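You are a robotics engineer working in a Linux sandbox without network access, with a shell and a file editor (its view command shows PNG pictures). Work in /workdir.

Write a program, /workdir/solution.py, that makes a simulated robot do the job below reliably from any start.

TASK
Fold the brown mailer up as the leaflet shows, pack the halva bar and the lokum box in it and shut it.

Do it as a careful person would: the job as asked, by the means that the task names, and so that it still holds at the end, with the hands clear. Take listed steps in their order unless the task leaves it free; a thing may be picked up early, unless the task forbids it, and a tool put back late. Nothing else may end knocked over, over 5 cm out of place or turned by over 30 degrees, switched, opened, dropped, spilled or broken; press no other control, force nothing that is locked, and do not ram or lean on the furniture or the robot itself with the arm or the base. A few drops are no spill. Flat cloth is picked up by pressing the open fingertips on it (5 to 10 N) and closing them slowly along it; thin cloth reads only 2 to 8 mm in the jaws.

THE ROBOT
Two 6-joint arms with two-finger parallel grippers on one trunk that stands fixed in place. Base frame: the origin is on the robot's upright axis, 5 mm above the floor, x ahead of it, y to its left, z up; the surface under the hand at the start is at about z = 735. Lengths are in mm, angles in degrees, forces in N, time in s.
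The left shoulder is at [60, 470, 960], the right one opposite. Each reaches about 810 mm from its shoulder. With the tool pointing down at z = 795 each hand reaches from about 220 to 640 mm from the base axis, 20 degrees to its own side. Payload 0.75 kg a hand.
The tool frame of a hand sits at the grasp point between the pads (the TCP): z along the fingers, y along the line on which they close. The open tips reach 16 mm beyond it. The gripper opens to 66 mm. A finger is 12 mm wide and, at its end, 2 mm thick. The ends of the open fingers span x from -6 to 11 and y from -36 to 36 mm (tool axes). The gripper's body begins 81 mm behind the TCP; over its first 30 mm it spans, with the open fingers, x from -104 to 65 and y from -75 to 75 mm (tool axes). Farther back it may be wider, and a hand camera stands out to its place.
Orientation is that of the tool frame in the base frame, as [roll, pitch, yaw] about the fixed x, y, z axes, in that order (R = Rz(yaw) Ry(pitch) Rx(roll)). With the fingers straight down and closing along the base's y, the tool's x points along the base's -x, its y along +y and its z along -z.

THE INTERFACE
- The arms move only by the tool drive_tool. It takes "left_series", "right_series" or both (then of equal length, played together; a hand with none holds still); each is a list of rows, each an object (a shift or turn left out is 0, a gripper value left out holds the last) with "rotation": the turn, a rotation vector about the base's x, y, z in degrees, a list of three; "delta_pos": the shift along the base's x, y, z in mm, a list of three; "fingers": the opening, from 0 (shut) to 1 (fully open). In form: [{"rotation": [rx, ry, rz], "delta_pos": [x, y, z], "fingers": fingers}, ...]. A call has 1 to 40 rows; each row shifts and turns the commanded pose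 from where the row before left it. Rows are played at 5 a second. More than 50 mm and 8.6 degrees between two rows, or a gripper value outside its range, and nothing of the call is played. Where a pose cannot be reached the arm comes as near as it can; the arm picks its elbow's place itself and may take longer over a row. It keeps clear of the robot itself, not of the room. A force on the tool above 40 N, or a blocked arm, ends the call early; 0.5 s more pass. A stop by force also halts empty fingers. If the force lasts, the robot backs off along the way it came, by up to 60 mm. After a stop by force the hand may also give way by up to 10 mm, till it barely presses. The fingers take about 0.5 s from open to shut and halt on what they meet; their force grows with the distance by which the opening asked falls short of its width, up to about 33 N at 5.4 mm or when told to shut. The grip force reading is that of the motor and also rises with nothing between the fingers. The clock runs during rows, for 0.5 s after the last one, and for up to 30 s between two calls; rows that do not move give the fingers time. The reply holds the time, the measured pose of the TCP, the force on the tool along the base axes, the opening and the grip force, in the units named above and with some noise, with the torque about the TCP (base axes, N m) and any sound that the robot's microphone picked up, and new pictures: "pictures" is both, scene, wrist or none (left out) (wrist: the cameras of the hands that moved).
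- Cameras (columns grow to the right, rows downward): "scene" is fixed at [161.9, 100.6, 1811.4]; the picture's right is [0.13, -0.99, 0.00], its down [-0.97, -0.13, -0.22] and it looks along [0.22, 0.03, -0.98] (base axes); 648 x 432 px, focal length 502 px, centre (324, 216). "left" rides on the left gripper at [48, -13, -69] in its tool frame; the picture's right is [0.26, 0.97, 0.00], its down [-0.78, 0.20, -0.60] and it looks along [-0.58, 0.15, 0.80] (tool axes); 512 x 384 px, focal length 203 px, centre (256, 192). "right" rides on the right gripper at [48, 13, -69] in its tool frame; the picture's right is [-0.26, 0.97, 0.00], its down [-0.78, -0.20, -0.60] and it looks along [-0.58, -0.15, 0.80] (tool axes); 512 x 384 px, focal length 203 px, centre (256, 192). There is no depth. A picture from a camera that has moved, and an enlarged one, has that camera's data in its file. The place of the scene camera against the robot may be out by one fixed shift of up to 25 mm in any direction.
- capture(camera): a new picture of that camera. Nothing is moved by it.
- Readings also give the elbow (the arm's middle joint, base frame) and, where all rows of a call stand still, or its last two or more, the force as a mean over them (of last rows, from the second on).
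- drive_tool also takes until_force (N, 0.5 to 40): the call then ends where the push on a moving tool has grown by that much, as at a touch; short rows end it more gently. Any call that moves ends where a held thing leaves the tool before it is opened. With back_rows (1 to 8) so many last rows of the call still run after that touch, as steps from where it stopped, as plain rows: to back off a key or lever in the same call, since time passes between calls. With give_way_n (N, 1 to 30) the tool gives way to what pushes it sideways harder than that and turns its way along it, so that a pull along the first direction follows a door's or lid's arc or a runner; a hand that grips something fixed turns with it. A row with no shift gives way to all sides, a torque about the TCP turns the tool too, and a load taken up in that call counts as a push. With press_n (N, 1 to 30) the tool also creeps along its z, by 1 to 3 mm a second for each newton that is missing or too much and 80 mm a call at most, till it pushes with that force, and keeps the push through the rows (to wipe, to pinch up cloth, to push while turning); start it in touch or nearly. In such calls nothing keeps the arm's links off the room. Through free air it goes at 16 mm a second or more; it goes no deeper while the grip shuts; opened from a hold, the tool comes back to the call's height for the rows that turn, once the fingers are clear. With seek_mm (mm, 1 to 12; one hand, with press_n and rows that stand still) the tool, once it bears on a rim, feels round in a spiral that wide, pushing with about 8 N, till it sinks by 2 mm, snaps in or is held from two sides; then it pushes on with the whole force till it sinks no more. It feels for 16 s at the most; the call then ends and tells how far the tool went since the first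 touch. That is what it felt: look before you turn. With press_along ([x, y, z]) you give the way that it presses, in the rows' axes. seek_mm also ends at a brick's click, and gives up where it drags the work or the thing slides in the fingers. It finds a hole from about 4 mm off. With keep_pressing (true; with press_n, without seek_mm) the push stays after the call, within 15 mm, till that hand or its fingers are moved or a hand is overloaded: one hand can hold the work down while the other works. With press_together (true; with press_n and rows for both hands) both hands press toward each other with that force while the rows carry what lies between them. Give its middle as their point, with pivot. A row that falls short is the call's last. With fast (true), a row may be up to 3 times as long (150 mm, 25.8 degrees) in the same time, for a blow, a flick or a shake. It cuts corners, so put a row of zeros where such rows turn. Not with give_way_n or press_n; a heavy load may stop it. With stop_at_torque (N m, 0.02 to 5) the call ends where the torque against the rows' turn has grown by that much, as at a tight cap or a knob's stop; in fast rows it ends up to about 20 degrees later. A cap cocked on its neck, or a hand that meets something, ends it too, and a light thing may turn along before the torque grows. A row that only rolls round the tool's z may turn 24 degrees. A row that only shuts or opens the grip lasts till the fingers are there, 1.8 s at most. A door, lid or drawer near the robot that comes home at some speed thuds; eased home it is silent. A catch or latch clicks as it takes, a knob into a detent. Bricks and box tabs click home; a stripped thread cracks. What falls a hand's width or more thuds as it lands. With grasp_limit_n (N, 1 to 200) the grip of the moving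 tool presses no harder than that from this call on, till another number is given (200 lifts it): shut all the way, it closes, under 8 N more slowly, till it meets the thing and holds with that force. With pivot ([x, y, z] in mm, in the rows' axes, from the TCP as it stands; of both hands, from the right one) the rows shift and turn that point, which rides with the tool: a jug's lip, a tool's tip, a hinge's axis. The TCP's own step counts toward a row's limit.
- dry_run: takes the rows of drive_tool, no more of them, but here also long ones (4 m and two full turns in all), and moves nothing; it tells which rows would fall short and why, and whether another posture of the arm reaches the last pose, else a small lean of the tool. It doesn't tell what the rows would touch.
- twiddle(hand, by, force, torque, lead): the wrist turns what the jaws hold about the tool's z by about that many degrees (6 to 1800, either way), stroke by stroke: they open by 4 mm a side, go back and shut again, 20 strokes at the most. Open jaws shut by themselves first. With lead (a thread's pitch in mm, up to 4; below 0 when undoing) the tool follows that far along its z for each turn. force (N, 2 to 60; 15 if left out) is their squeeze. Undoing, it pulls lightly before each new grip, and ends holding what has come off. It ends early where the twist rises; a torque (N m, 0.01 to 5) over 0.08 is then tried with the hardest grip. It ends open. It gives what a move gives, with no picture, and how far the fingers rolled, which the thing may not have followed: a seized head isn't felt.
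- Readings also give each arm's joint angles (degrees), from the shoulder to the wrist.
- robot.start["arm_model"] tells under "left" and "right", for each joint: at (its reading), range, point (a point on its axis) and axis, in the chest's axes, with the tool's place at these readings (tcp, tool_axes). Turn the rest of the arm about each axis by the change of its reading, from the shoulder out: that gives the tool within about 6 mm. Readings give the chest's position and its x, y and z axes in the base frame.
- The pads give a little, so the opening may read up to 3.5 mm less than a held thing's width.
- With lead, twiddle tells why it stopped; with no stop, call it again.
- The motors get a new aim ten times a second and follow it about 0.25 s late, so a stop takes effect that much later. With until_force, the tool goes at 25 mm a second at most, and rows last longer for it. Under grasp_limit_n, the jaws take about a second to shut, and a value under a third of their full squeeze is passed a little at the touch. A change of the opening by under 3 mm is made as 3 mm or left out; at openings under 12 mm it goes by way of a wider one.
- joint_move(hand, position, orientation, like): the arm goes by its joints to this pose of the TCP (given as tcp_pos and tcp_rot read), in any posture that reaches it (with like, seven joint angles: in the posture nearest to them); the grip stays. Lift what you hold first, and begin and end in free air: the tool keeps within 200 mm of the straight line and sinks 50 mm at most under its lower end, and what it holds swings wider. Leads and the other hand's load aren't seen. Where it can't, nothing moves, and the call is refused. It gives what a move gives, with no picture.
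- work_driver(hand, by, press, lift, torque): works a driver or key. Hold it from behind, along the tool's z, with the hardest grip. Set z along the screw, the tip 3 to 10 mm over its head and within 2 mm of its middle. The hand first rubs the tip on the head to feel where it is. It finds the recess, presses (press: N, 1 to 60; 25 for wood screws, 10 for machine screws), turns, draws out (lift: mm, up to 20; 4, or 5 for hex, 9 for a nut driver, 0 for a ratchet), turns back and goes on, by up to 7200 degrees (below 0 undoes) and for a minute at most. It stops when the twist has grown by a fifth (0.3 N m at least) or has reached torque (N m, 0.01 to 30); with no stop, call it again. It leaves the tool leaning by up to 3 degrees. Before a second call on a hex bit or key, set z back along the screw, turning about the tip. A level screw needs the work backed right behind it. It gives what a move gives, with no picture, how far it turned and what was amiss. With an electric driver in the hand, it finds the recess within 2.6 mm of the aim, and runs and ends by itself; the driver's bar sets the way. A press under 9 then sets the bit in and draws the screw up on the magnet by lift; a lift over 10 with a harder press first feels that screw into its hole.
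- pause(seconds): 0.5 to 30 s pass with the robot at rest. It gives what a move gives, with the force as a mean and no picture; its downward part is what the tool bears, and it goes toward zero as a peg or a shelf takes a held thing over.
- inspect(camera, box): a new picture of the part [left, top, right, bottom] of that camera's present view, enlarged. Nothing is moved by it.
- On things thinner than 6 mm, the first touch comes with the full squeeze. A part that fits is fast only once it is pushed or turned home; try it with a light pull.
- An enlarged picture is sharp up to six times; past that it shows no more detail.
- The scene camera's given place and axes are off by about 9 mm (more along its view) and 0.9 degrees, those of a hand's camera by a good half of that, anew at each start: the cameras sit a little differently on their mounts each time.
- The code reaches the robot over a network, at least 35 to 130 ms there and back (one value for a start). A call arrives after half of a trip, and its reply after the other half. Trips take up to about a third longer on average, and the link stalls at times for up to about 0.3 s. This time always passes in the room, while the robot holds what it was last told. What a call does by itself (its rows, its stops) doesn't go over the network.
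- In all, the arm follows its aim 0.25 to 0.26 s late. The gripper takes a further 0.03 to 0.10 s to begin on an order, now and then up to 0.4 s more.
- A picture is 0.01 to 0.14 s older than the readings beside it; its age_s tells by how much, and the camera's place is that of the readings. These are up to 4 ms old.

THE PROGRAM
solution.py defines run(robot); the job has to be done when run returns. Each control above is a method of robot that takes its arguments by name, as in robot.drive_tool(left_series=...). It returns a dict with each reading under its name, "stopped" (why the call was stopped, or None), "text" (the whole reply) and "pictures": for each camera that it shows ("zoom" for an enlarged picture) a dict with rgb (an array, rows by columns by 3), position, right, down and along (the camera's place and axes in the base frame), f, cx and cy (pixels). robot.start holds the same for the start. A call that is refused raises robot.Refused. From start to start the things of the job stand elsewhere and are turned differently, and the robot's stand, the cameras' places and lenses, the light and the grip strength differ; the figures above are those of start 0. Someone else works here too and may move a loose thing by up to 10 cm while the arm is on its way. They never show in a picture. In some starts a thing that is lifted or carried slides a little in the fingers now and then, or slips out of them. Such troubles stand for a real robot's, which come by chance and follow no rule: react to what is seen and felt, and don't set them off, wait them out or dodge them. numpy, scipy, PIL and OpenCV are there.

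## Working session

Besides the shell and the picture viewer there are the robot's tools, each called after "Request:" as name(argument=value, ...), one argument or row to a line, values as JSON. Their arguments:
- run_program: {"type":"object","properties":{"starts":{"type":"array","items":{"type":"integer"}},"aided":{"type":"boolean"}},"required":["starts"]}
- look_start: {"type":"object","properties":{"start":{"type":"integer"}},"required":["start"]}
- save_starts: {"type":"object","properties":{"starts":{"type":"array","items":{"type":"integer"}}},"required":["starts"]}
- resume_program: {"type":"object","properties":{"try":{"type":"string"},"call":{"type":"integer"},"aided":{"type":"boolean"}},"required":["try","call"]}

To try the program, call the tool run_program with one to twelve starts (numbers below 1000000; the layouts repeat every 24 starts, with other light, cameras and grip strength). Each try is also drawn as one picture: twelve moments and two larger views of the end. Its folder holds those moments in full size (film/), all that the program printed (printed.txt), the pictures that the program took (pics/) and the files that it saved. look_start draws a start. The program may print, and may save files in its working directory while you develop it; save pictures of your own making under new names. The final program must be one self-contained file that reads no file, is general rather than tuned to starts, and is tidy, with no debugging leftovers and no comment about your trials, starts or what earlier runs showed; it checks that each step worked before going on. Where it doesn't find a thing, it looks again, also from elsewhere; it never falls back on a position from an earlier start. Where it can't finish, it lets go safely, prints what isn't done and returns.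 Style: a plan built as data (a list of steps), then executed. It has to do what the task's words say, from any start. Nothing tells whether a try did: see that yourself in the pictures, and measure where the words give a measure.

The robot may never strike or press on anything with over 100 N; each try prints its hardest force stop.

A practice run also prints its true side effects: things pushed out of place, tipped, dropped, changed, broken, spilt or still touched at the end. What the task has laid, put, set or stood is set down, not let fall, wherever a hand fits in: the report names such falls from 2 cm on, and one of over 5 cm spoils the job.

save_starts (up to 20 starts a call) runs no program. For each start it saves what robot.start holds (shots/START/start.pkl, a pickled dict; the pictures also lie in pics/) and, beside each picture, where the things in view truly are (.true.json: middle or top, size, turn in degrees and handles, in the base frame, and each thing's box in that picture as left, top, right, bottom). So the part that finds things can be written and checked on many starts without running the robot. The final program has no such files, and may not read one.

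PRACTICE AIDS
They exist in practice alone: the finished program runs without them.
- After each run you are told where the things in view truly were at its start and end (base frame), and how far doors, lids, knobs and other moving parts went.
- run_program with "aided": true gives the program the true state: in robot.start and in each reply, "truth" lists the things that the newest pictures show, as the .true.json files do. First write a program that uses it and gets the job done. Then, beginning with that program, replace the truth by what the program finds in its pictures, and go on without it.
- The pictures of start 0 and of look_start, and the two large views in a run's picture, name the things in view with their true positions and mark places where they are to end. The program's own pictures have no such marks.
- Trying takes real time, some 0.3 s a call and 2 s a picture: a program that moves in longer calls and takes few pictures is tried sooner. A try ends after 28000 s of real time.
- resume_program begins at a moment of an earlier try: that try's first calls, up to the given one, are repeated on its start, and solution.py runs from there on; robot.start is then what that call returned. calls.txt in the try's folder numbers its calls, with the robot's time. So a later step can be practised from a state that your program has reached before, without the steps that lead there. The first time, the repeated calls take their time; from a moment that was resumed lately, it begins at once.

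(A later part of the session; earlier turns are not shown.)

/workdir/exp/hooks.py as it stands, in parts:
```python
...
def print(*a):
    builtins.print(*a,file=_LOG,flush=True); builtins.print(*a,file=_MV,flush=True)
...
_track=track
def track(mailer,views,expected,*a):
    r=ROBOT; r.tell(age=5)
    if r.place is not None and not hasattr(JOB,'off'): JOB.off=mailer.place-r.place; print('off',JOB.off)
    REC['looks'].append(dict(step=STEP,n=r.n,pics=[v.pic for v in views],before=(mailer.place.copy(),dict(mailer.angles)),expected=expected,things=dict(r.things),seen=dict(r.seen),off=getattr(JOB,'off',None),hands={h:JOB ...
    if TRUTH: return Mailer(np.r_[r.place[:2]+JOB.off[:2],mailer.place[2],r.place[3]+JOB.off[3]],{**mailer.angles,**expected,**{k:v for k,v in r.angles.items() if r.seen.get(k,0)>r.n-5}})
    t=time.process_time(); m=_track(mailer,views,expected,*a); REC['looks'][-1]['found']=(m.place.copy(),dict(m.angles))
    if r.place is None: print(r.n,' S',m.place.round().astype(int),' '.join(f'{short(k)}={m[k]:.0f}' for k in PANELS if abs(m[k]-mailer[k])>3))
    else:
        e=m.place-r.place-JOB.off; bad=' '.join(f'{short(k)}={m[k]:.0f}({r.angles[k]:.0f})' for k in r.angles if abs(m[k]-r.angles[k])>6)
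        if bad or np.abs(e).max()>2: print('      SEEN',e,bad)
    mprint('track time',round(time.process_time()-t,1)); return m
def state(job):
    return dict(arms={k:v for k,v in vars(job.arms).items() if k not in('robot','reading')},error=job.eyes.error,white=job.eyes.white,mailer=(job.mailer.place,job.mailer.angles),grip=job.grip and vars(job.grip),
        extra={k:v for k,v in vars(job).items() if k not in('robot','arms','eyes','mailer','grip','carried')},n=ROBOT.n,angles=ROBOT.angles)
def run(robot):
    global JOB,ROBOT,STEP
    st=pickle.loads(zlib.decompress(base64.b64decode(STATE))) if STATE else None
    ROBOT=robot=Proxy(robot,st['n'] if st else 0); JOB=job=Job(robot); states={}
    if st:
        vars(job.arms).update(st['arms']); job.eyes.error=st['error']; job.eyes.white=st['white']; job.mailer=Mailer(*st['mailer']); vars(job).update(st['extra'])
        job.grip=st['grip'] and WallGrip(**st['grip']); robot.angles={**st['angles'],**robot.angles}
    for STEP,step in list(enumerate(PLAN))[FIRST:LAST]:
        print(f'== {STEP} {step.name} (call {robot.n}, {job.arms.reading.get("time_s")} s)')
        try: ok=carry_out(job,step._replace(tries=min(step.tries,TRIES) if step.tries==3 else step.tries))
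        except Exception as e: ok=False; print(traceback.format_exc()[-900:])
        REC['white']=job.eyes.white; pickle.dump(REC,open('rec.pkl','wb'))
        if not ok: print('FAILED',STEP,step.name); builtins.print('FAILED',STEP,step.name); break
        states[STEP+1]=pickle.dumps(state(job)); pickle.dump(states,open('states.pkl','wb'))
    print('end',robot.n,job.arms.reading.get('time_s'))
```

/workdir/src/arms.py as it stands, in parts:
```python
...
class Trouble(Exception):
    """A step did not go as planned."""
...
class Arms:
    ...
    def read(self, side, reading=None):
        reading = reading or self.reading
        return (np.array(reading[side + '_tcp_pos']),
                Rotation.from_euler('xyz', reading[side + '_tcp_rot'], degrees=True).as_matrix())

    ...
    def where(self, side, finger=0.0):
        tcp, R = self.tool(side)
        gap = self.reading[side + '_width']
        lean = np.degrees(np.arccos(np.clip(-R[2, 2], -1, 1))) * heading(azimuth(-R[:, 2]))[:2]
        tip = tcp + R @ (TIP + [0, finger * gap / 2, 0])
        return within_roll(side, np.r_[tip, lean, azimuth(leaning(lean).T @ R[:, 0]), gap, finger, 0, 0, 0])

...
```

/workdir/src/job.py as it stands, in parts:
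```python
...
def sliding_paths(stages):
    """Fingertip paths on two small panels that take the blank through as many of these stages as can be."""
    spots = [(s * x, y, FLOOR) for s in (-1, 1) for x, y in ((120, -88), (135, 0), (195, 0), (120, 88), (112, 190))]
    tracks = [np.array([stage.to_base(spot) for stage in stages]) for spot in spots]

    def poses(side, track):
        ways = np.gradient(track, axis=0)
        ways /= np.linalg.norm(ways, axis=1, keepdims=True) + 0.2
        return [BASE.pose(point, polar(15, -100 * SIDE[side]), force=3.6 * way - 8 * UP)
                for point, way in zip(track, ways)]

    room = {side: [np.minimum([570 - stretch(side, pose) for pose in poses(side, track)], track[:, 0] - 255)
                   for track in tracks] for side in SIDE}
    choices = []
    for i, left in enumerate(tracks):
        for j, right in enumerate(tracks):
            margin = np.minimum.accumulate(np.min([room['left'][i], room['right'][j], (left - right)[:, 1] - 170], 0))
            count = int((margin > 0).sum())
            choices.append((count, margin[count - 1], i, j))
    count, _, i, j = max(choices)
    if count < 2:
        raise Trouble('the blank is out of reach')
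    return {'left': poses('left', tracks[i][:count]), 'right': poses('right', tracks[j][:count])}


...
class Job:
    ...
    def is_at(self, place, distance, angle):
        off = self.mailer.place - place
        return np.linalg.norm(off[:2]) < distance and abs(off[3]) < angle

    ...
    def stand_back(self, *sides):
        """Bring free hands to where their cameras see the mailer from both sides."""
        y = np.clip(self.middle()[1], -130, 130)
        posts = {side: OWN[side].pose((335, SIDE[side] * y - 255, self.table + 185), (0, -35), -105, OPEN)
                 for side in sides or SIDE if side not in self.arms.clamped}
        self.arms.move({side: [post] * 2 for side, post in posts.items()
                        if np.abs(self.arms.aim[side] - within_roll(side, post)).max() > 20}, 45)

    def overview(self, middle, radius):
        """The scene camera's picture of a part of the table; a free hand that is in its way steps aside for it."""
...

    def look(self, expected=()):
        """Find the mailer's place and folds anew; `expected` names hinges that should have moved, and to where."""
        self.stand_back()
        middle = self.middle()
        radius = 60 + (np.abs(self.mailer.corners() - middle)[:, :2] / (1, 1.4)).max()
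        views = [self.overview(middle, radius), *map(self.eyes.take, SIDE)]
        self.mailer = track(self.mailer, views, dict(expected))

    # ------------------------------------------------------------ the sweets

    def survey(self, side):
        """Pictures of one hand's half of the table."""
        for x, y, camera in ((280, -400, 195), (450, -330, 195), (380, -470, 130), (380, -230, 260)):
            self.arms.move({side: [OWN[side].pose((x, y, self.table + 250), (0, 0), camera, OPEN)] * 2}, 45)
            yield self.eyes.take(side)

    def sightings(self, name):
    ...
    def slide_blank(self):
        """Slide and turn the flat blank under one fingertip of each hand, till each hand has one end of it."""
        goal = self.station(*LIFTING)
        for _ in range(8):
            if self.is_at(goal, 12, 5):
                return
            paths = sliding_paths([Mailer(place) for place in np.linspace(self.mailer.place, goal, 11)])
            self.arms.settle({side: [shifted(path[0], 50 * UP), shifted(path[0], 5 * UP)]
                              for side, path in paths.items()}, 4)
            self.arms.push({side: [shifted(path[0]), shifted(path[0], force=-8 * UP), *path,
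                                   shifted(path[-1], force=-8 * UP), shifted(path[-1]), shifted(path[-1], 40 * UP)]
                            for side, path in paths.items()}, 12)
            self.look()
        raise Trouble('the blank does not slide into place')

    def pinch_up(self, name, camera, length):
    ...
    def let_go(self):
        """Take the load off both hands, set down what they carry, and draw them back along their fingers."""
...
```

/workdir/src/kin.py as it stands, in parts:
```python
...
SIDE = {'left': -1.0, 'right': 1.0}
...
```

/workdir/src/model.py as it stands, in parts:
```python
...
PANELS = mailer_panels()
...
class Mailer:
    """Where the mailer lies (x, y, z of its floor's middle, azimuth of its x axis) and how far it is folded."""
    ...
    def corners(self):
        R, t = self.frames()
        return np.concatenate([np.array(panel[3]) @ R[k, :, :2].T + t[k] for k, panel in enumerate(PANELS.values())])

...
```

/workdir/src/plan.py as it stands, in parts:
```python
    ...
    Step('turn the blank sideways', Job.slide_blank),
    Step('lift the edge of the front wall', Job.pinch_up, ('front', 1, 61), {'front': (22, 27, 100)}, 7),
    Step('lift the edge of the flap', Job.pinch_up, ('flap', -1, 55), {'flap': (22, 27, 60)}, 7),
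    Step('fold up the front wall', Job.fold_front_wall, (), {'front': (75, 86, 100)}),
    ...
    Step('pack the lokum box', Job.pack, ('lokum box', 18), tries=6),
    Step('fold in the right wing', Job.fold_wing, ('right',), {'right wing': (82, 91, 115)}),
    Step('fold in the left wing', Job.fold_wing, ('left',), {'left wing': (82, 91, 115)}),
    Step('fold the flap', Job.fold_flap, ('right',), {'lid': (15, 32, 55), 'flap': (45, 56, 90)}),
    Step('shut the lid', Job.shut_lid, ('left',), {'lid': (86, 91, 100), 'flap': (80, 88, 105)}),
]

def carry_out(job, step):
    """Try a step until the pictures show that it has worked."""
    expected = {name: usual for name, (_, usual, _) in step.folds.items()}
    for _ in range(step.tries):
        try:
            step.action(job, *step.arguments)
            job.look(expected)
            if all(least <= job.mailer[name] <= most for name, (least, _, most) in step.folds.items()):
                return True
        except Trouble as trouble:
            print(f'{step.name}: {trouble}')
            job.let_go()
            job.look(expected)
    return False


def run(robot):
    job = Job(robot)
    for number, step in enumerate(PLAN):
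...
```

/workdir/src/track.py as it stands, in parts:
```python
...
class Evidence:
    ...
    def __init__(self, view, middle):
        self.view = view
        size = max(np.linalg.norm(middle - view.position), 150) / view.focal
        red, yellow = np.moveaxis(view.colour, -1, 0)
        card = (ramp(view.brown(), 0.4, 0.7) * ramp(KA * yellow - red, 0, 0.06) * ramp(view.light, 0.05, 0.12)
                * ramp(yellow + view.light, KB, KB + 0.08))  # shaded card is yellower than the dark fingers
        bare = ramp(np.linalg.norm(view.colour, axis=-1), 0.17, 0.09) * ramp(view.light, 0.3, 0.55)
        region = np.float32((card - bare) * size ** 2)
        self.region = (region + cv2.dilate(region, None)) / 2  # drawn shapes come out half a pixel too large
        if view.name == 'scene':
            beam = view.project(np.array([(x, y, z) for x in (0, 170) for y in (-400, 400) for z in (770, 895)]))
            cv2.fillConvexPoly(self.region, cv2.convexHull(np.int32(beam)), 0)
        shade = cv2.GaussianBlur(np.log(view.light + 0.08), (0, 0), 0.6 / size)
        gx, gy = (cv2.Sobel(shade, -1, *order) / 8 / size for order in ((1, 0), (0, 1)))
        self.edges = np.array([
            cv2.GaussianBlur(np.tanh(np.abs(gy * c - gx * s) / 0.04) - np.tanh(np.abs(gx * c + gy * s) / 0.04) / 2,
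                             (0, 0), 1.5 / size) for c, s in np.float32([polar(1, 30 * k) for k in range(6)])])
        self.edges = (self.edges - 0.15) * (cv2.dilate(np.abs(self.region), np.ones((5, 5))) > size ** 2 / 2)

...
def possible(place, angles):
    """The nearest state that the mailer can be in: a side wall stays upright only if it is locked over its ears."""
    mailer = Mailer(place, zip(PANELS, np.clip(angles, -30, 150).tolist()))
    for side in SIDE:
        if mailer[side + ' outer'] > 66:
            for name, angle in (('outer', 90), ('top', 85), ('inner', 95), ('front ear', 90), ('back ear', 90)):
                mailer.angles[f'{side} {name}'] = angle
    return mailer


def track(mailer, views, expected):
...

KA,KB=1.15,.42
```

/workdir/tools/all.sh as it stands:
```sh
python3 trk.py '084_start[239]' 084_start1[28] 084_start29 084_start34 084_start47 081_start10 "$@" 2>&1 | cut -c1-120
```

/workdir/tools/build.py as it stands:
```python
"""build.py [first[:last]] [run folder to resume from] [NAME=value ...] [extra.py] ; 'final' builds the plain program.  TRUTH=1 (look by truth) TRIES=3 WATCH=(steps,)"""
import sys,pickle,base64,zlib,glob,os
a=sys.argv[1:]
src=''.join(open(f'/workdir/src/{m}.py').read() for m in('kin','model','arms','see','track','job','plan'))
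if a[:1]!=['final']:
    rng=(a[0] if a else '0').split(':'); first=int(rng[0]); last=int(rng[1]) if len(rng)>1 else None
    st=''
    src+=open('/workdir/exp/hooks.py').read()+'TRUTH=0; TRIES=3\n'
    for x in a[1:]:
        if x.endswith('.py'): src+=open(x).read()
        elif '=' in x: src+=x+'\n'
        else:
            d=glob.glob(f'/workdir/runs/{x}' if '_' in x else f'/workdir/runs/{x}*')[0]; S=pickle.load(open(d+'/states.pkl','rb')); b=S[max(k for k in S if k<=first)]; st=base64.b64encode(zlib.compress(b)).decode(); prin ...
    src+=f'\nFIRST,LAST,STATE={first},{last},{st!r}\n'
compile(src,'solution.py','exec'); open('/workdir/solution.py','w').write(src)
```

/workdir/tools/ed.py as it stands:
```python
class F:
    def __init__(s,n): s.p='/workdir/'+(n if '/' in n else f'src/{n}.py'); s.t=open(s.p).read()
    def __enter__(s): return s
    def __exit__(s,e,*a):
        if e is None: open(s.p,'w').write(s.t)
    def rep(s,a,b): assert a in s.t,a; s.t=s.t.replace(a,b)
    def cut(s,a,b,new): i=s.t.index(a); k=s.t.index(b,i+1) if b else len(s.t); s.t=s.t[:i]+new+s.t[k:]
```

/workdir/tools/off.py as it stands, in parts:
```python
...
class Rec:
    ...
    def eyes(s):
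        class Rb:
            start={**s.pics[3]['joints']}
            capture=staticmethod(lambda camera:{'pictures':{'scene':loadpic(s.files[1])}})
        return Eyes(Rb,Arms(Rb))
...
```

```bash
cd /workdir; python3 - <<'E'
import glob,re
for d in sorted(glob.glob('runs/08[1-4]_*')):
    L=open(d+'/out.txt').read().split('\n'); step=None; o=[]
    for l in L:
        if l.startswith('=='): step=int(l.split()[1])
        m=re.match(r'\d+  T  (\[.*?\])',l)
        if m and step is not None and step<=3: o.append(f"{step}:"+','.join(m[1].strip('[]').split()[i] for i in (0,1,3)))
    print(d[5:],*o)
E
grep -h -B3 -A6 moved runs/084_start18/out.txt runs/084_start3/out.txt | cut -c1-150
```

```text
081_start10 0:340,82,-35 1:340,82,-35 2:340,82,-35 3:347,65,-20 3:347,65,-20
081_start13 0:305,-168,-103 1:305,-168,-103 2:305,-168,-103 3:329,-112,-134 3:349,-62,-159 3:349,-62,-159
081_start20 0:313,22,-127 0:313,22,-127
081_start3 0:310,43,-81 1:310,43,-81 2:310,43,-81 2:310,43,-81 2:310,43,-81 2:310,43,-81 2:310,43,-81
082_start13
083_start13
084_start12 0:337,-137,-96 1:337,-137,-96 2:337,-137,-96 3:341,-73,-155 3:347,-63,-161 3:347,-63,-161
084_start18 0:304,-37,-132 1:304,-37,-132 2:304,-37,-132 3:343,-62,-160 3:343,-62,-160
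084_start2 0:323,-53,-84 1:323,-53,-84 2:323,-53,-84 2:323,-53,-84 2:323,-53,-84 2:323,-53,-84 3:343,39,-37 3:346,62,-20 3:346,62,-20
084_start20 0:313,22,-127 0:313,22,-127
084_start21 0:377,78,-120 1:377,78,-120 2:377,78,-120 3:357,-49,-157 3:349,-59,-161 3:349,-59,-161
084_start29 0:339,-117,-117 1:339,-117,-117 2:339,-117,-117 3:348,-69,-159 3:348,-69,-159
084_start3 0:310,43,-81 1:310,43,-81 1:310,43,-81 2:310,43,-81 2:310,43,-81 3:339,63,-35 3:347,65,-19 3:347,65,-19
084_start34 0:340,82,-35 1:340,82,-35 2:340,82,-35 3:348,62,-19 3:348,62,-19
084_start38 0:301,-108,-124 1:301,-108,-124 2:301,-108,-124 3:349,-75,-155 3:344,-65,-160 3:344,-65,-160
084_start47 0:319,-162,-121 1:319,-162,-121 2:319,-162,-121 3:350,-73,-159 3:354,-65,-160 3:354,-65,-160
084_start7 0:323,25,-66 1:323,25,-66 2:323,25,-66 3:350,60,-24 3:353,61,-18 3:353,61,-18
084_start9 0:308,-51,-52 1:308,-51,-52 2:308,-51,-52 3:351,55,-21 3:351,55,-21
367  T  [341 -38 738 -90]  
       halva bar [334 -40 748  90   0]
== 17 pack the lokum box (call 367, 753.1 s)
pack the lokum box: the lokum box has been moved
381  T  [341 -38 738 -90]  
       lokum box [ 286 -556  746   11    0]
   ! 392 stopped in row 6 (right hand): the held thing left the tool; the commanded pose is now the measured one
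pack the lokum box: stopped in row 6 (right hand): the held thing left the tool; the commanded pose is now the measured one
401  T  [341 -38 738 -90]  
422  T  [342 -38 738 -90]  
--
100  T  [310  43 745 -81]  
       halva bar [481 404 753   0   0]
== 2 make room beside the lokum box (call 100, 195.9 s)
make room beside the lokum box: the lokum box has been moved
125  T  [310  43 745 -81]  
       lokum box [ 490 -141  753  166    0]
156  T  [310  43 745 -81]  
       lokum box [ 485 -321  753 -180    0]
== 3 turn the blank sideways (call 156, 286.5 s)
163  T  [339  63 745 -35]  
```

```bash
cd /workdir && PYTHONPATH=tools python3 - <<'E'
from ed import F
with F('track') as f:
    f.rep("\nKA,KB=1.15,.42\n","")
    f.rep("KA * yellow","1.15 * yellow"); f.rep("KB, KB + 0.08","0.42, 0.5")
    f.rep("""                mailer.angles[f'{side} {name}'] = angle
""","""                mailer.angles[f'{side} {name}'] = angle
            for name in ('front', 'back'):
                mailer.angles[name] = min(max(mailer[name], 80), 92)
""")
with F('job') as f:
    f.cut("    def look(self","    # ------------------------------------------------------------ the sweets",'''    def look(self, expected=()):
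        """Find the mailer's place and folds anew; `expected` names hinges that should have moved, and to where.

        It is looked at again, from where suits it then, if it has moved far or does not fit the pictures.
        """
        for _ in range(3):
            self.stand_back()
            before, middle = self.mailer.place, self.middle()
            radius = 60 + (np.abs(self.mailer.corners() - middle)[:, :2] / (1, 1.4)).max()
            views = [self.overview(middle, radius), *map(self.eyes.take, SIDE)]
            self.mailer, misfit = track(self.mailer, views, dict(expected))
            if misfit < 0.08 and self.is_at(before, 35, 15):
                return
        raise Trouble('the mailer is not seen clearly')

''')
    f.rep("""can be.\"\"\"
    spots""","""can be, and its last place.\"\"\"
    spots""".replace("can be, and its last place","can be"))
    f.rep("""            paths = sliding_paths([Mailer(place) for place in np.linspace(self.mailer.place, goal, 11)])
""","""            stages = [Mailer(place) for place in np.linspace(self.mailer.place, goal, 11)]
            paths = sliding_paths(stages)
""")
    f.rep("""                            for side, path in paths.items()}, 12)
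            self.look()
""","""                            for side, path in paths.items()}, 12)
            self.mailer = stages[len(paths['left']) - 1]
            self.look()
""")
with F('plan') as f:
    f.rep("{'front': (22, 27, 100)}","{'front': (20, 26, 100)}"); f.rep("{'flap': (22, 27, 60)}","{'flap': (20, 26, 60)}")
    f.rep("wing': (82, 91, 115)","wing': (76, 92, 115)"); f.rep("'lid': (86, 91, 100)","'lid': (83, 91, 100)")
    f.cut("def carry_out","def run(",'''def carry_out(job, step):
    """Try a step until the pictures show that it has worked."""
    expected = {name: usual for name, (_, usual, _) in step.folds.items()}
    for _ in range(step.tries):
        try:
            step.action(job, *step.arguments)
            job.look(expected)
            if all(least <= job.mailer[name] <= most for name, (least, _, most) in step.folds.items()):
                return True
        except Trouble as trouble:
            print(f'{step.name}: {trouble}')
            job.let_go()
            with contextlib.suppress(Trouble):
                job.look(expected)
    return False


''')
with F('exp/hooks.py') as f:
    f.rep("if r.seen.get(k,0)>r.n-5}})\n","if r.seen.get(k,0)>r.n-5}}),0\n")
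    f.rep("m=_track(mailer,views,expected,*a);","m,fit=_track(mailer,views,expected,*a);")
    f.rep("for k in r.angles if abs(m[k]-r.angles[k])>6)","for k in r.angles if abs(m[k]-r.angles[k])>(6 if k in('front','back','lid','flap') else 12) and r.seen.get(k,0)>r.n-5)")
    f.rep("np.abs(e).max()>2: print('      SEEN',e,bad)","np.abs(e).max()>3: print('      SEEN',e,bad)\n    if fit>.05: print('      MISFIT',round(float(fit),3))")
    f.rep("; return m\n","; return m,fit\n")
E
cd tools; sh all.sh SHAKE=60 | tail -40; cd ..; python3 tools/build.py 0
```

```text
084_start2 1.0s misfit (0.015, 13)
   12 st 6 [ 0.1 -1.8 -0.3] RfEa=0(-8) LfEa=0(-8)
084_start3 1.0s misfit (0.018, 19)
   11 st 6 [ 0.9 -0.1 -0.9] RfEa=0(-7) LfEa=0(-7)
084_start9 1.0s misfit (0.015, 22)
   8 st 6 [ 0.4 -0.3  0. ] RfEa=0(-8) LfEa=0(-8)
   24 st 18 [0.4 0.6 0.5] RWi=83(91)
   27 st 21 [ 0.7  0.  -0. ] lid=85(91)
084_start12 0.8s misfit (0.018, 0)
   9 st 6 [ 0.7  1.7 -0.2] LfEa=0(-9) RfEa=0(-9)
084_start18 1.1s misfit (0.022, 16)
   4 st 3 [ 2.4  1.  -0.6] 
   5 st 4 [ 1.8  2.9 -0.1] front=9(5)
   6 st 4 [1.6 2.5 0.2] 
   7 st 5 [2.5 2.7 0. ] 
   8 st 6 [ 1.8  0.9 -0.3] LfEa=0(-7) flap=28(25) RfEa=0(-7)
   10 st 8 [ 0.7  2.5 -0.5] 
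   16 st 13 [ 0.7 -2.2 -0.4] lid=12(0) back=80(89)
   28 st 21 [ 0.7  0.5 -0.4] lid=86(92)
084_start29 1.1s misfit (0.021, 25)
   10 st 6 [ 0.6  1.1 -0.4] LfEa=0(-9) RfEa=0(-9)
   12 st 8 [-0.9 -0.1  0.5] lid=-3(1)
084_start34 1.1s misfit (0.024, 19)
   9 st 6 [-1.3  0.7 -0.1] RfEa=0(-7) LfEa=0(-7)
   18 st 13 [-1.3  0.2 -0.8] LTo=85(70) LIn=95(107)
   24 st 18 [-1.4  0.2 -0.4] RWi=90(97)
   25 st 19 [-0.9  0.2 -0.5] flap=-7(-3)
   27 st 21 [-2.8  0.4 -0.7] 
084_start47 1.0s misfit (0.03, 17)
   9 st 6 [-0.6  0.9  0.4] LfEa=0(-8) RfEa=0(-8)
   11 st 8 [ 0.7 -0.4  1.3] 
   13 st 9 [0.3 2.9 0.2] 
   15 st 11 [0.4 2.9 0.1] 
081_start10 1.0s misfit (0.021, 9)
   8 st 6 [-1.   0.7  0.2] LfEa=0(-8) RfEa=0(-8)
place rms [0.8 0.9 0.4] front:1.1 back:1.7 lid:1.6 flap:0.9 ear:1.0 outer:0.9 wing:3.5
```

```bash
cd /workdir && PYTHONPATH=tools python3 - <<'E'
from ed import F
with F('track') as f:
    f.rep("FOLD_COST, WORKED_FOLD_COST = 6.0, 2.0  # for each degree by which a hinge is not as expected","FOLD_COST = dict.fromkeys(PANELS, 6.0) | {'lid': 30.0}  # for each degree by which an idle hinge has moved")
    f.rep("(WORKED_FOLD_COST if name in expected else FOLD_COST)","(2 if name in expected else FOLD_COST[name])")
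E
cd tools; sh all.sh SHAKE=20 | grep -v "st 6"; cd ..; python3 tools/build.py 0; python3 --version
```

```text
084_start2 1.2s misfit (0.015, 26)
084_start3 1.2s misfit (0.017, 19)
   7 st 3 [ 2.3 -0.8 -0.1] 
   25 st 17 [ 0.8  0.1 -1.2] 
084_start9 1.2s misfit (0.014, 9)
   24 st 18 [0.4 0.2 0.5] lid=-2(1) RWi=84(91)
   27 st 21 [0.6 0.1 0.1] lid=85(91)
084_start12 1.0s misfit (0.017, 17)
084_start18 1.2s misfit (0.014, 16)
   3 st 3 [ 2.2  1.2 -0.8] 
   4 st 3 [ 2.2  1.2 -0.6] 
   6 st 4 [1.5 2.4 0.2] 
   7 st 5 [3.1 1.8 0. ] 
   28 st 21 [ 0.8  0.7 -0.4] lid=81(92)
084_start29 1.1s misfit (0.021, 25)
   12 st 8 [-0.7 -0.8  0.5] lid=-3(1)
084_start34 1.2s misfit (0.024, 19)
   18 st 13 [-1.5 -0.2 -0.8] LTo=85(70) LIn=95(107)
   24 st 18 [-1.2  0.8 -0.4] RWi=88(97)
   26 st 20 [-2.5 -0.  -0.7] 
084_start47 1.2s misfit (0.03, 17)
   11 st 8 [ 1.2 -0.   1.3] 
   12 st 9 [0.5 2.8 0.2] 
   15 st 11 [0.1 2.5 0.1] 
081_start10 1.0s misfit (0.022, 18)
   9 st 7 [-0.5  0.1  0.1] flap=0(-3)
place rms [0.8 0.8 0.4] front:1.1 back:0.9 lid:1.4 flap:0.9 ear:1.0 outer:0.9 wing:3.6
Python 3.13.15
```

Request:
run_program(
  starts=[96,97,100,101,102,104,107,111,112,113,115,116],
  aided=true,
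)

```text
start 96: the program ran to its end; ended at 1036 s after 456 calls; force stops 0; side effects: none; picture: runs/091_start96/film.png
truly, at the start (base frame, mm): brown mailer middle [311.0, 45.0, 740.0], turned -70.0 degrees; halva bar middle [298.0, 487.0, 747.0], turned -60.0 degrees; brown mailer inside top [314.0, 47.0, 741.0], turned -70.0 degrees; lokum box middle [349.0, -238.0, 748.0], turned -11.0 degrees; brown mailer right outer wall middle [354.0, -76.0, 740.0], turned to -0.0 degrees (shut 90.0, open 0.0); brown mailer right wall top middle [366.0, -108.0, 740.0], turned to 0.0 degrees (shut 90.0, open 0.0); brown mailer right inner wall middle [377.0, -139.0, 740.0], turned to 0.0 degrees (shut 90.0, open 0.0); brown mailer right front ear middle [269.0, -98.0, 740.0], turned to -0.0 degrees (shut 90.0, open 0.0); brown mailer right back ear middle [435.0, -39.0, 740.0], turned to 0.0 degrees (shut 90.0, open 0.0); brown mailer front wall middle [227.0, 15.0, 740.0], turned to 0.0 degrees (shut 90.0, open 0.0); brown mailer back wall middle [395.0, 76.0, 740.0], turned to -0.0 degrees (shut 90.0, open 0.0); brown mailer left lid wing middle [441.0, 209.0, 740.0], turned to 0.0 degrees (shut 90.0, open 0.0); brown mailer right lid wing middle [516.0, 3.0, 740.0], turned to 0.0 degrees (shut 90.0, open 0.0); brown mailer left back ear middle [353.0, 189.0, 740.0], turned to 0.0 degrees (shut 90.0, open 0.0); brown mailer lid middle [478.0, 105.0, 740.0], turned to -0.0 degrees (shut 90.0, open 0.0); brown mailer left inner wall middle [244.0, 230.0, 740.0], turned to 0.0 degrees (shut 90.0, open 0.0)
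truly, at the end (base frame, mm): brown mailer middle [354.0, -38.0, 740.0], turned -92.0 degrees; brown mailer right wall top middle [350.0, -133.0, 801.0], turned to 85.1 degrees (shut 90.0, open 0.0); brown mailer left wall top middle [357.0, 57.0, 801.0], turned to 85.2 degrees (shut 90.0, open 0.0); brown mailer right outer wall middle [350.0, -137.0, 771.0], turned to 89.6 degrees (shut 90.0, open 0.0); brown mailer left outer wall middle [358.0, 60.0, 771.0], turned to 89.6 degrees (shut 90.0, open 0.0); brown mailer left front ear middle [324.0, 58.0, 769.0], turned to 89.5 degrees (shut 90.0, open 0.0); brown mailer right front ear middle [317.0, -132.0, 769.0], turned to 89.5 degrees (shut 90.0, open 0.0); brown mailer right inner wall middle [350.0, -130.0, 772.0], turned to 94.2 degrees (shut 90.0, open 0.0); brown mailer right lid wing middle [351.0, -124.0, 776.0], turned to 93.2 degrees (shut 90.0, open 0.0); brown mailer left inner wall middle [357.0, 53.0, 772.0], turned to 94.1 degrees (shut 90.0, open 0.0); brown mailer left lid wing middle [358.0, 47.0, 776.0], turned to 93.3 degrees (shut 90.0, open 0.0); brown mailer lid middle [354.0, -38.0, 799.0], turned to 91.5 degrees (shut 90.0, open 0.0); brown mailer front wall middle [294.0, -36.0, 770.0], turned to 89.4 degrees (shut 90.0, open 0.0); brown mailer tuck flap middle [298.0, -36.0, 769.0], turned to 88.1 degrees (shut 90.0, open 0.0); brown mailer back wall middle [412.0, -41.0, 771.0], turned to 90.8 degrees (shut 90.0, open 0.0)
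truly, parts that move: brown mailer right outer wall turns from 90 (shut) to 0 (open) degrees: -0 at the start, -0 to 90.4 on the way, 89.6 at the end; brown mailer right wall top turns from 90 (shut) to 0 (open) degrees: 0 at the start, -0.1 to 99.5 on the way, 85.1 at the end; brown mailer right inner wall turns from 90 (shut) to 0 (open) degrees: 0 at the start, 0 to 107.4 on the way, 94.2 at the end; brown mailer right front ear turns from 90 (shut) to 0 (open) degrees: -0 at the start, -20.2 to 147 on the way, 89.5 at the end; brown mailer right back ear turns from 90 (shut) to 0 (open) degrees: 0 at the start, 0 to 146.1 on the way, 89.5 at the end; brown mailer front wall turns from 90 (shut) to 0 (open) degrees: 0 at the start, 0 to 145.2 on the way, 89.4 at the end; brown mailer back wall turns from 90 (shut) to 0 (open) degrees: -0 at the start, -0.1 to 128 on the way, 90.8 at the end; brown mailer left lid wing turns from 90 (shut) to 0 (open) degrees: 0 at the start, 0 to 156.6 on the way, 93.3 at the end

start 97: the program ran to its end; ended at 933 s after 411 calls; force stops 0; side effects: none; picture: runs/091_start97/film.png
truly, at the start (base frame, mm): brown mailer middle [358.0, -83.0, 735.0], turned -125.0 degrees; halva bar middle [407.0, 284.0, 742.0], turned 101.0 degrees; brown mailer inside top [362.0, -86.0, 736.0], turned -125.0 degrees; lokum box middle [347.0, -527.0, 743.0], turned -129.0 degrees; brown mailer left front ear middle [355.0, 66.0, 735.0], turned to -0.0 degrees (shut 90.0, open 0.0); brown mailer left outer wall middle [432.0, 23.0, 735.0], turned to -0.0 degrees (shut 90.0, open 0.0); brown mailer front wall middle [285.0, -33.0, 735.0], turned to 0.0 degrees (shut 90.0, open 0.0); brown mailer left wall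 top middle [451.0, 51.0, 735.0], turned to 0.0 degrees (shut 90.0, open 0.0); brown mailer left inner wall middle [470.0, 78.0, 735.0], turned to 0.0 degrees (shut 90.0, open 0.0); brown mailer right lid wing middle [443.0, -275.0, 735.0], turned to 0.0 degrees (shut 90.0, open 0.0); brown mailer left back ear middle [500.0, -34.0, 735.0], turned to 0.0 degrees (shut 90.0, open 0.0); brown mailer back wall middle [432.0, -134.0, 735.0], turned to -0.0 degrees (shut 90.0, open 0.0); brown mailer right back ear middle [362.0, -233.0, 735.0], turned to 0.0 degrees (shut 90.0, open 0.0); brown mailer lid middle [504.0, -184.0, 735.0], turned to -0.0 degrees (shut 90.0, open 0.0); brown mailer tuck flap middle [574.0, -232.0, 735.0], turned to -0.0 degrees (shut 90.0, open 0.0); brown mailer right front ear middle [217.0, -133.0, 735.0], turned to -0.0 degrees (shut 90.0, open 0.0)
truly, at the end (base frame, mm): brown mailer middle [367.0, -40.0, 735.0], turned -91.0 degrees; brown mailer right wall top middle [366.0, -136.0, 796.0], turned to 88.8 degrees (shut 90.0, open 0.0); brown mailer left wall top middle [368.0, 55.0, 796.0], turned to 85.2 degrees (shut 90.0, open 0.0); brown mailer right outer wall middle [366.0, -139.0, 766.0], turned to 89.5 degrees (shut 90.0, open 0.0); brown mailer right front ear middle [333.0, -135.0, 764.0], turned to 89.5 degrees (shut 90.0, open 0.0); brown mailer left outer wall middle [368.0, 58.0, 766.0], turned to 89.6 degrees (shut 90.0, open 0.0); brown mailer right inner wall middle [366.0, -132.0, 766.0], turned to 90.5 degrees (shut 90.0, open 0.0); brown mailer right lid wing middle [367.0, -127.0, 771.0], turned to 91.4 degrees (shut 90.0, open 0.0); brown mailer left front ear middle [335.0, 55.0, 764.0], turned to 89.5 degrees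 (shut 90.0, open 0.0); brown mailer left inner wall middle [368.0, 51.0, 767.0], turned to 94.1 degrees (shut 90.0, open 0.0); brown mailer left lid wing middle [369.0, 46.0, 771.0], turned to 91.3 degrees (shut 90.0, open 0.0); brown mailer lid middle [368.0, -40.0, 794.0], turned to 91.5 degrees (shut 90.0, open 0.0); brown mailer front wall middle [308.0, -40.0, 765.0], turned to 89.3 degrees (shut 90.0, open 0.0); brown mailer tuck flap middle [311.0, -40.0, 764.0], turned to 88.1 degrees (shut 90.0, open 0.0); brown mailer back wall middle [426.0, -41.0, 766.0], turned to 90.8 degrees (shut 90.0, open 0.0); leaflet middle [750.0, -211.0, 866.0], turned -90.0 degrees
truly, parts that move: brown mailer left front ear turns from 90 (shut) to 0 (open) degrees: -0 at the start, -22.4 to 146.6 on the way, 89.5 at the end; brown mailer left outer wall turns from 90 (shut) to 0 (open) degrees: -0 at the start, -0 to 90.4 on the way, 89.6 at the end; brown mailer front wall turns from 90 (shut) to 0 (open) degrees: 0 at the start, 0 to 146.1 on the way, 89.3 at the end; brown mailer left wall top turns from 90 (shut) to 0 (open) degrees: 0 at the start, -0.1 to 99.4 on the way, 85.2 at the end; brown mailer left inner wall turns from 90 (shut) to 0 (open) degrees: 0 at the start, 0 to 110.8 on the way, 94.1 at the end; brown mailer right lid wing turns from 90 (shut) to 0 (open) degrees: 0 at the start, 0 to 153.6 on the way, 91.4 at the end; brown mailer left back ear turns from 90 (shut) to 0 (open) degrees: 0 at the start, -0.5 to 143.5 on the way, 89.5 at the end; brown mailer back wall turns from 90 (shut) to 0 (open) degrees: -0 at the start, -1 to 128.3 on the way, 90.8 at the end

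start 100: the program ran to its end; ended at 1166 s after 525 calls; force stops 1, the hardest at 40 N; side effects: none; picture: runs/091_start100/film.png
truly, at the start (base frame, mm): brown mailer middle [285.0, 64.0, 751.0], turned -66.0 degrees; halva bar middle [450.0, 333.0, 758.0], turned -173.0 degrees; brown mailer inside top [289.0, 66.0, 752.0], turned -66.0 degrees; lokum box middle [468.0, -207.0, 759.0], turned 153.0 degrees; brown mailer right front ear middle [253.0, -82.0, 751.0], turned to -0.0 degrees (shut 90.0, open 0.0); brown mailer right outer wall middle [337.0, -54.0, 751.0], turned to -0.0 degrees (shut 90.0, open 0.0); brown mailer right wall top middle [350.0, -85.0, 751.0], turned to 0.0 degrees (shut 90.0, open 0.0); brown mailer right inner wall middle [364.0, -115.0, 751.0], turned to 0.0 degrees (shut 90.0, open 0.0); brown mailer front wall middle [203.0, 29.0, 751.0], turned to 0.0 degrees (shut 90.0, open 0.0); brown mailer left back ear middle [318.0, 211.0, 751.0], turned to 0.0 degrees (shut 90.0, open 0.0); brown mailer left lid wing middle [405.0, 236.0, 751.0], turned to 0.0 degrees (shut 90.0, open 0.0); brown mailer right back ear middle [414.0, -11.0, 751.0], turned to 0.0 degrees (shut 90.0, open 0.0); brown mailer left outer wall middle [234.0, 183.0, 751.0], turned to -0.0 degrees (shut 90.0, open 0.0); brown mailer left wall top middle [220.0, 214.0, 751.0], turned to 0.0 degrees (shut 90.0, open 0.0); brown mailer left inner wall middle [207.0, 244.0, 751.0], turned to 0.0 degrees (shut 90.0, open 0.0); brown mailer back wall middle [367.0, 100.0, 751.0], turned to -0.0 degrees (shut 90.0, open 0.0)
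truly, at the end (base frame, mm): brown mailer middle [470.0, -42.0, 751.0], turned -88.0 degrees; lokum box middle [448.0, -45.0, 780.0], turned 92.0 degrees; brown mailer right lid wing middle [473.0, -128.0, 832.0], turned to 93.2 degrees (shut 90.0, open 0.0); brown mailer left lid wing middle [466.0, 44.0, 832.0], turned to 91.6 degrees (shut 90.0, open 0.0); brown mailer right wall top middle [474.0, -137.0, 812.0], turned to 83.4 degrees (shut 90.0, open 0.0); brown mailer left wall top middle [466.0, 53.0, 812.0], turned to 83.3 degrees (shut 90.0, open 0.0); brown mailer right outer wall middle [475.0, -140.0, 782.0], turned to 89.6 degrees (shut 90.0, open 0.0); brown mailer tuck flap middle [415.0, -44.0, 878.0], turned to 56.7 degrees (shut 90.0, open 0.0); brown mailer left outer wall middle [466.0, 56.0, 782.0], turned to 89.6 degrees (shut 90.0, open 0.0); brown mailer right inner wall middle [474.0, -133.0, 783.0], turned to 95.9 degrees (shut 90.0, open 0.0); brown mailer left inner wall middle [467.0, 49.0, 783.0], turned to 95.9 degrees (shut 90.0, open 0.0); brown mailer front wall middle [412.0, -44.0, 781.0], turned to 90.6 degrees (shut 90.0, open 0.0); brown mailer lid middle [485.0, -41.0, 849.0], turned to 49.6 degrees (shut 90.0, open 0.0); brown mailer back wall middle [529.0, -39.0, 782.0], turned to 90.5 degrees (shut 90.0, open 0.0)
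truly, parts that move: brown mailer right front ear turns from 90 (shut) to 0 (open) degrees: -0 at the start, -20.1 to 148.1 on the way, 89.5 at the end; brown mailer right outer wall turns from 90 (shut) to 0 (open) degrees: -0 at the start, -0 to 90.4 on the way, 89.6 at the end; brown mailer right wall top turns from 90 (shut) to 0 (open) degrees: 0 at the start, 0 to 98.9 on the way, 83.4 at the end; brown mailer right inner wall turns from 90 (shut) to 0 (open) degrees: 0 at the start, 0 to 109.3 on the way, 95.9 at the end; brown mailer front wall turns from 90 (shut) to 0 (open) degrees: 0 at the start, 0 to 145.1 on the way, 90.6 at the end; brown mailer left back ear turns from 90 (shut) to 0 (open) degrees: 0 at the start, -0.1 to 144.5 on the way, 89.5 at the end; brown mailer left lid wing turns from 90 (shut) to 0 (open) degrees: 0 at the start, 0 to 154.1 on the way, 91.6 at the end; brown mailer right back ear turns from 90 (shut) to 0 (open) degrees: 0 at the start, -0.2 to 144.1 on the way, 89.5 at the end
FAILED 20 shut the lid

start 101: the program ran to its end; ended at 1023 s after 441 calls; force stops 0; side effects: none; picture: runs/091_start101/film.png
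truly, at the start (base frame, mm): brown mailer middle [339.0, -116.0, 743.0], turned -117.0 degrees; halva bar middle [584.0, 223.0, 751.0], turned -60.0 degrees; brown mailer inside top [343.0, -118.0, 745.0], turned -117.0 degrees; lokum box middle [501.0, -375.0, 751.0], turned 172.0 degrees; brown mailer right back ear middle [363.0, -264.0, 743.0], turned to 0.0 degrees (shut 90.0, open 0.0); brown mailer right outer wall middle [280.0, -231.0, 743.0], turned to -0.0 degrees (shut 90.0, open 0.0); brown mailer right wall top middle [265.0, -261.0, 743.0], turned to 0.0 degrees (shut 90.0, open 0.0); brown mailer back wall middle [419.0, -157.0, 743.0], turned to -0.0 degrees (shut 90.0, open 0.0); brown mailer right inner wall middle [250.0, -291.0, 743.0], turned to 0.0 degrees (shut 90.0, open 0.0); brown mailer right lid wing middle [448.0, -295.0, 743.0], turned to 0.0 degrees (shut 90.0, open 0.0); brown mailer left front ear middle [316.0, 32.0, 743.0], turned to -0.0 degrees (shut 90.0, open 0.0); brown mailer left outer wall middle [398.0, -2.0, 743.0], turned to -0.0 degrees (shut 90.0, open 0.0); brown mailer left wall top middle [414.0, 29.0, 743.0], turned to 0.0 degrees (shut 90.0, open 0.0); brown mailer left inner wall middle [429.0, 58.0, 743.0], turned to 0.0 degrees (shut 90.0, open 0.0); brown mailer right front ear middle [206.0, -184.0, 743.0], turned to -0.0 degrees (shut 90.0, open 0.0); brown mailer lid middle [497.0, -197.0, 743.0], turned to -0.0 degrees (shut 90.0, open 0.0)
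truly, at the end (base frame, mm): brown mailer middle [352.0, -37.0, 743.0], turned -91.0 degrees; brown mailer right wall top middle [350.0, -133.0, 805.0], turned to 83.1 degrees (shut 90.0, open 0.0); brown mailer left wall top middle [354.0, 58.0, 805.0], turned to 83.7 degrees (shut 90.0, open 0.0); brown mailer right outer wall middle [350.0, -136.0, 774.0], turned to 89.6 degrees (shut 90.0, open 0.0); brown mailer right front ear middle [317.0, -132.0, 773.0], turned to 89.5 degrees (shut 90.0, open 0.0); brown mailer right inner wall middle [350.0, -129.0, 775.0], turned to 96.2 degrees (shut 90.0, open 0.0); brown mailer right lid wing middle [351.0, -124.0, 779.0], turned to 92.3 degrees (shut 90.0, open 0.0); brown mailer left outer wall middle [354.0, 61.0, 774.0], turned to 89.6 degrees (shut 90.0, open 0.0); brown mailer left inner wall middle [353.0, 54.0, 775.0], turned to 95.6 degrees (shut 90.0, open 0.0); brown mailer left lid wing middle [354.0, 49.0, 779.0], turned to 92.4 degrees (shut 90.0, open 0.0); brown mailer lid middle [352.0, -37.0, 802.0], turned to 91.5 degrees (shut 90.0, open 0.0); brown mailer front wall middle [292.0, -36.0, 773.0], turned to 89.4 degrees (shut 90.0, open 0.0); brown mailer tuck flap middle [296.0, -36.0, 772.0], turned to 88.0 degrees (shut 90.0, open 0.0); brown mailer back wall middle [410.0, -39.0, 774.0], turned to 90.8 degrees (shut 90.0, open 0.0)
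truly, parts that move: brown mailer right back ear turns from 90 (shut) to 0 (open) degrees: 0 at the start, -0.2 to 142.5 on the way, 89.5 at the end; brown mailer right outer wall turns from 90 (shut) to 0 (open) degrees: -0 at the start, -0.2 to 90.4 on the way, 89.6 at the end; brown mailer right wall top turns from 90 (shut) to 0 (open) degrees: 0 at the start, -0.2 to 99.6 on the way, 83.1 at the end; brown mailer back wall turns from 90 (shut) to 0 (open) degrees: -0 at the start, -0.3 to 129.9 on the way, 90.8 at the end; brown mailer right inner wall turns from 90 (shut) to 0 (open) degrees: 0 at the start, -0.1 to 105.8 on the way, 96.2 at the end; brown mailer right lid wing turns from 90 (shut) to 0 (open) degrees: 0 at the start, 0 to 155.2 on the way, 92.3 at the end; brown mailer left front ear turns from 90 (shut) to 0 (open) degrees: -0 at the start, -18.2 to 147.4 on the way, 89.5 at the end; brown mailer left outer wall turns from 90 (shut) to 0 (open) degrees: -0 at the start, -0 to 90.4 on the way, 89.6 at the end

start 102: the program ran to its end; ended at 812 s after 342 calls; force stops 0; side effects: none; picture: runs/091_start102/film.png
truly, at the start (base frame, mm): brown mailer middle [345.0, -1.0, 732.0], turned -113.0 degrees; halva bar middle [502.0, 328.0, 739.0], turned 56.0 degrees; brown mailer inside top [349.0, -2.0, 733.0], turned -113.0 degrees; lokum box middle [325.0, -337.0, 740.0], turned 85.0 degrees; brown mailer left inner wall middle [421.0, 180.0, 732.0], turned to 0.0 degrees (shut 90.0, open 0.0); brown mailer left wall top middle [408.0, 149.0, 732.0], turned to 0.0 degrees (shut 90.0, open 0.0); brown mailer left outer wall middle [395.0, 118.0, 732.0], turned to -0.0 degrees (shut 90.0, open 0.0);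 brown mailer left front ear middle [311.0, 145.0, 732.0], turned to -0.0 degrees (shut 90.0, open 0.0); brown mailer right outer wall middle [295.0, -120.0, 732.0], turned to -0.0 degrees (shut 90.0, open 0.0); brown mailer right back ear middle [379.0, -147.0, 732.0], turned to 0.0 degrees (shut 90.0, open 0.0); brown mailer right wall top middle [282.0, -151.0, 732.0], turned to 0.0 degrees (shut 90.0, open 0.0); brown mailer left back ear middle [473.0, 77.0, 732.0], turned to 0.0 degrees (shut 90.0, open 0.0); brown mailer right inner wall middle [269.0, -182.0, 732.0], turned to 0.0 degrees (shut 90.0, open 0.0); brown mailer right front ear middle [217.0, -78.0, 732.0], turned to -0.0 degrees (shut 90.0, open 0.0); brown mailer back wall middle [428.0, -36.0, 732.0], turned to -0.0 degrees (shut 90.0, open 0.0); brown mailer right lid wing middle [467.0, -171.0, 732.0], turned to 0.0 degrees (shut 90.0, open 0.0)
truly, at the end (base frame, mm): brown mailer middle [365.0, -41.0, 732.0], turned -92.0 degrees; halva bar middle [502.0, 328.0, 739.0], turned 56.0 degrees; brown mailer inside top [369.0, -41.0, 733.0], turned -92.0 degrees; lokum box middle [328.0, -494.0, 740.0], turned 11.0 degrees; brown mailer left lid wing middle [431.0, 66.0, 851.0], turned to 0.7 degrees (shut 90.0, open 0.0); brown mailer right inner wall middle [359.0, -212.0, 798.0], turned to 1.2 degrees (shut 90.0, open 0.0); brown mailer left wall top middle [369.0, 54.0, 793.0], turned to 83.0 degrees (shut 90.0, open 0.0); brown mailer right wall top middle [360.0, -187.0, 775.0], turned to 1.2 degrees (shut 90.0, open 0.0); brown mailer right lid wing middle [423.0, -153.0, 851.0], turned to 0.1 degrees (shut 90.0, open 0.0); brown mailer left front ear middle [335.0, 55.0, 762.0],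 turned to 89.5 degrees (shut 90.0, open 0.0); brown mailer left outer wall middle [369.0, 58.0, 763.0], turned to 89.6 degrees (shut 90.0, open 0.0); brown mailer left inner wall middle [369.0, 50.0, 764.0], turned to 96.3 degrees (shut 90.0, open 0.0); brown mailer right outer wall middle [361.0, -162.0, 752.0], turned to 41.4 degrees (shut 90.0, open 0.0); brown mailer tuck flap middle [430.0, -43.0, 935.0], turned to -2.7 degrees (shut 90.0, open 0.0); brown mailer right front ear middle [328.0, -135.0, 762.0], turned to 87.8 degrees (shut 90.0, open 0.0); brown mailer lid middle [427.0, -43.0, 850.0], turned to 0.7 degrees (shut 90.0, open 0.0)
truly, parts that move: brown mailer left inner wall turns from 90 (shut) to 0 (open) degrees: 0 at the start, 0 to 110.9 on the way, 96.3 at the end; brown mailer left wall top turns from 90 (shut) to 0 (open) degrees: 0 at the start, 0 to 99.5 on the way, 83 at the end; brown mailer left outer wall turns from 90 (shut) to 0 (open) degrees: -0 at the start, -0 to 90.5 on the way, 89.6 at the end; brown mailer left front ear turns from 90 (shut) to 0 (open) degrees: -0 at the start, -20 to 146 on the way, 89.5 at the end; brown mailer right outer wall turns from 90 (shut) to 0 (open) degrees: -0 at the start, -0.4 to 90.4 on the way, 41.4 at the end; brown mailer right back ear turns from 90 (shut) to 0 (open) degrees: 0 at the start, 0 to 146.9 on the way, 86.6 at the end; brown mailer right wall top turns from 90 (shut) to 0 (open) degrees: 0 at the start, -0.2 to 9.3 on the way, 1.2 at the end; brown mailer left back ear turns from 90 (shut) to 0 (open) degrees: 0 at the start, -0.1 to 146.4 on the way, 89.5 at the end
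FAILED 13 lock the left inner wall

start 104: the program ran to its end; ended at 718 s after 346 calls; force stops 0; side effects: none; picture: runs/091_start104/film.png
truly, at the start (base frame, mm): brown mailer middle [344.0, 45.0, 751.0], turned -102.0 degrees; halva bar middle [400.0, 346.0, 758.0], turned 107.0 degrees; brown mailer inside top [347.0, 44.0, 752.0], turned -102.0 degrees; lokum box middle [578.0, -242.0, 759.0], turned 160.0 degrees; brown mailer left inner wall middle [384.0, 237.0, 751.0], turned to 0.0 degrees (shut 90.0, open 0.0); brown mailer left wall top middle [378.0, 204.0, 751.0], turned to 0.0 degrees (shut 90.0, open 0.0); brown mailer left outer wall middle [370.0, 171.0, 751.0], turned to -0.0 degrees (shut 90.0, open 0.0); brown mailer left front ear middle [283.0, 182.0, 751.0], turned to -0.0 degrees (shut 90.0, open 0.0); brown mailer left back ear middle [455.0, 145.0, 751.0], turned to 0.0 degrees (shut 90.0, open 0.0); brown mailer front wall middle [256.0, 63.0, 751.0], turned to 0.0 degrees (shut 90.0, open 0.0); brown mailer back wall middle [431.0, 26.0, 751.0], turned to -0.0 degrees (shut 90.0, open 0.0); brown mailer left lid wing middle [541.0, 115.0, 751.0], turned to 0.0 degrees (shut 90.0, open 0.0); brown mailer lid middle [517.0, 8.0, 751.0], turned to -0.0 degrees (shut 90.0, open 0.0); brown mailer right front ear middle [232.0, -55.0, 751.0], turned to -0.0 degrees (shut 90.0, open 0.0); brown mailer right outer wall middle [317.0, -81.0, 751.0], turned to -0.0 degrees (shut 90.0, open 0.0); brown mailer right back ear middle [404.0, -92.0, 751.0], turned to 0.0 degrees (shut 90.0, open 0.0)
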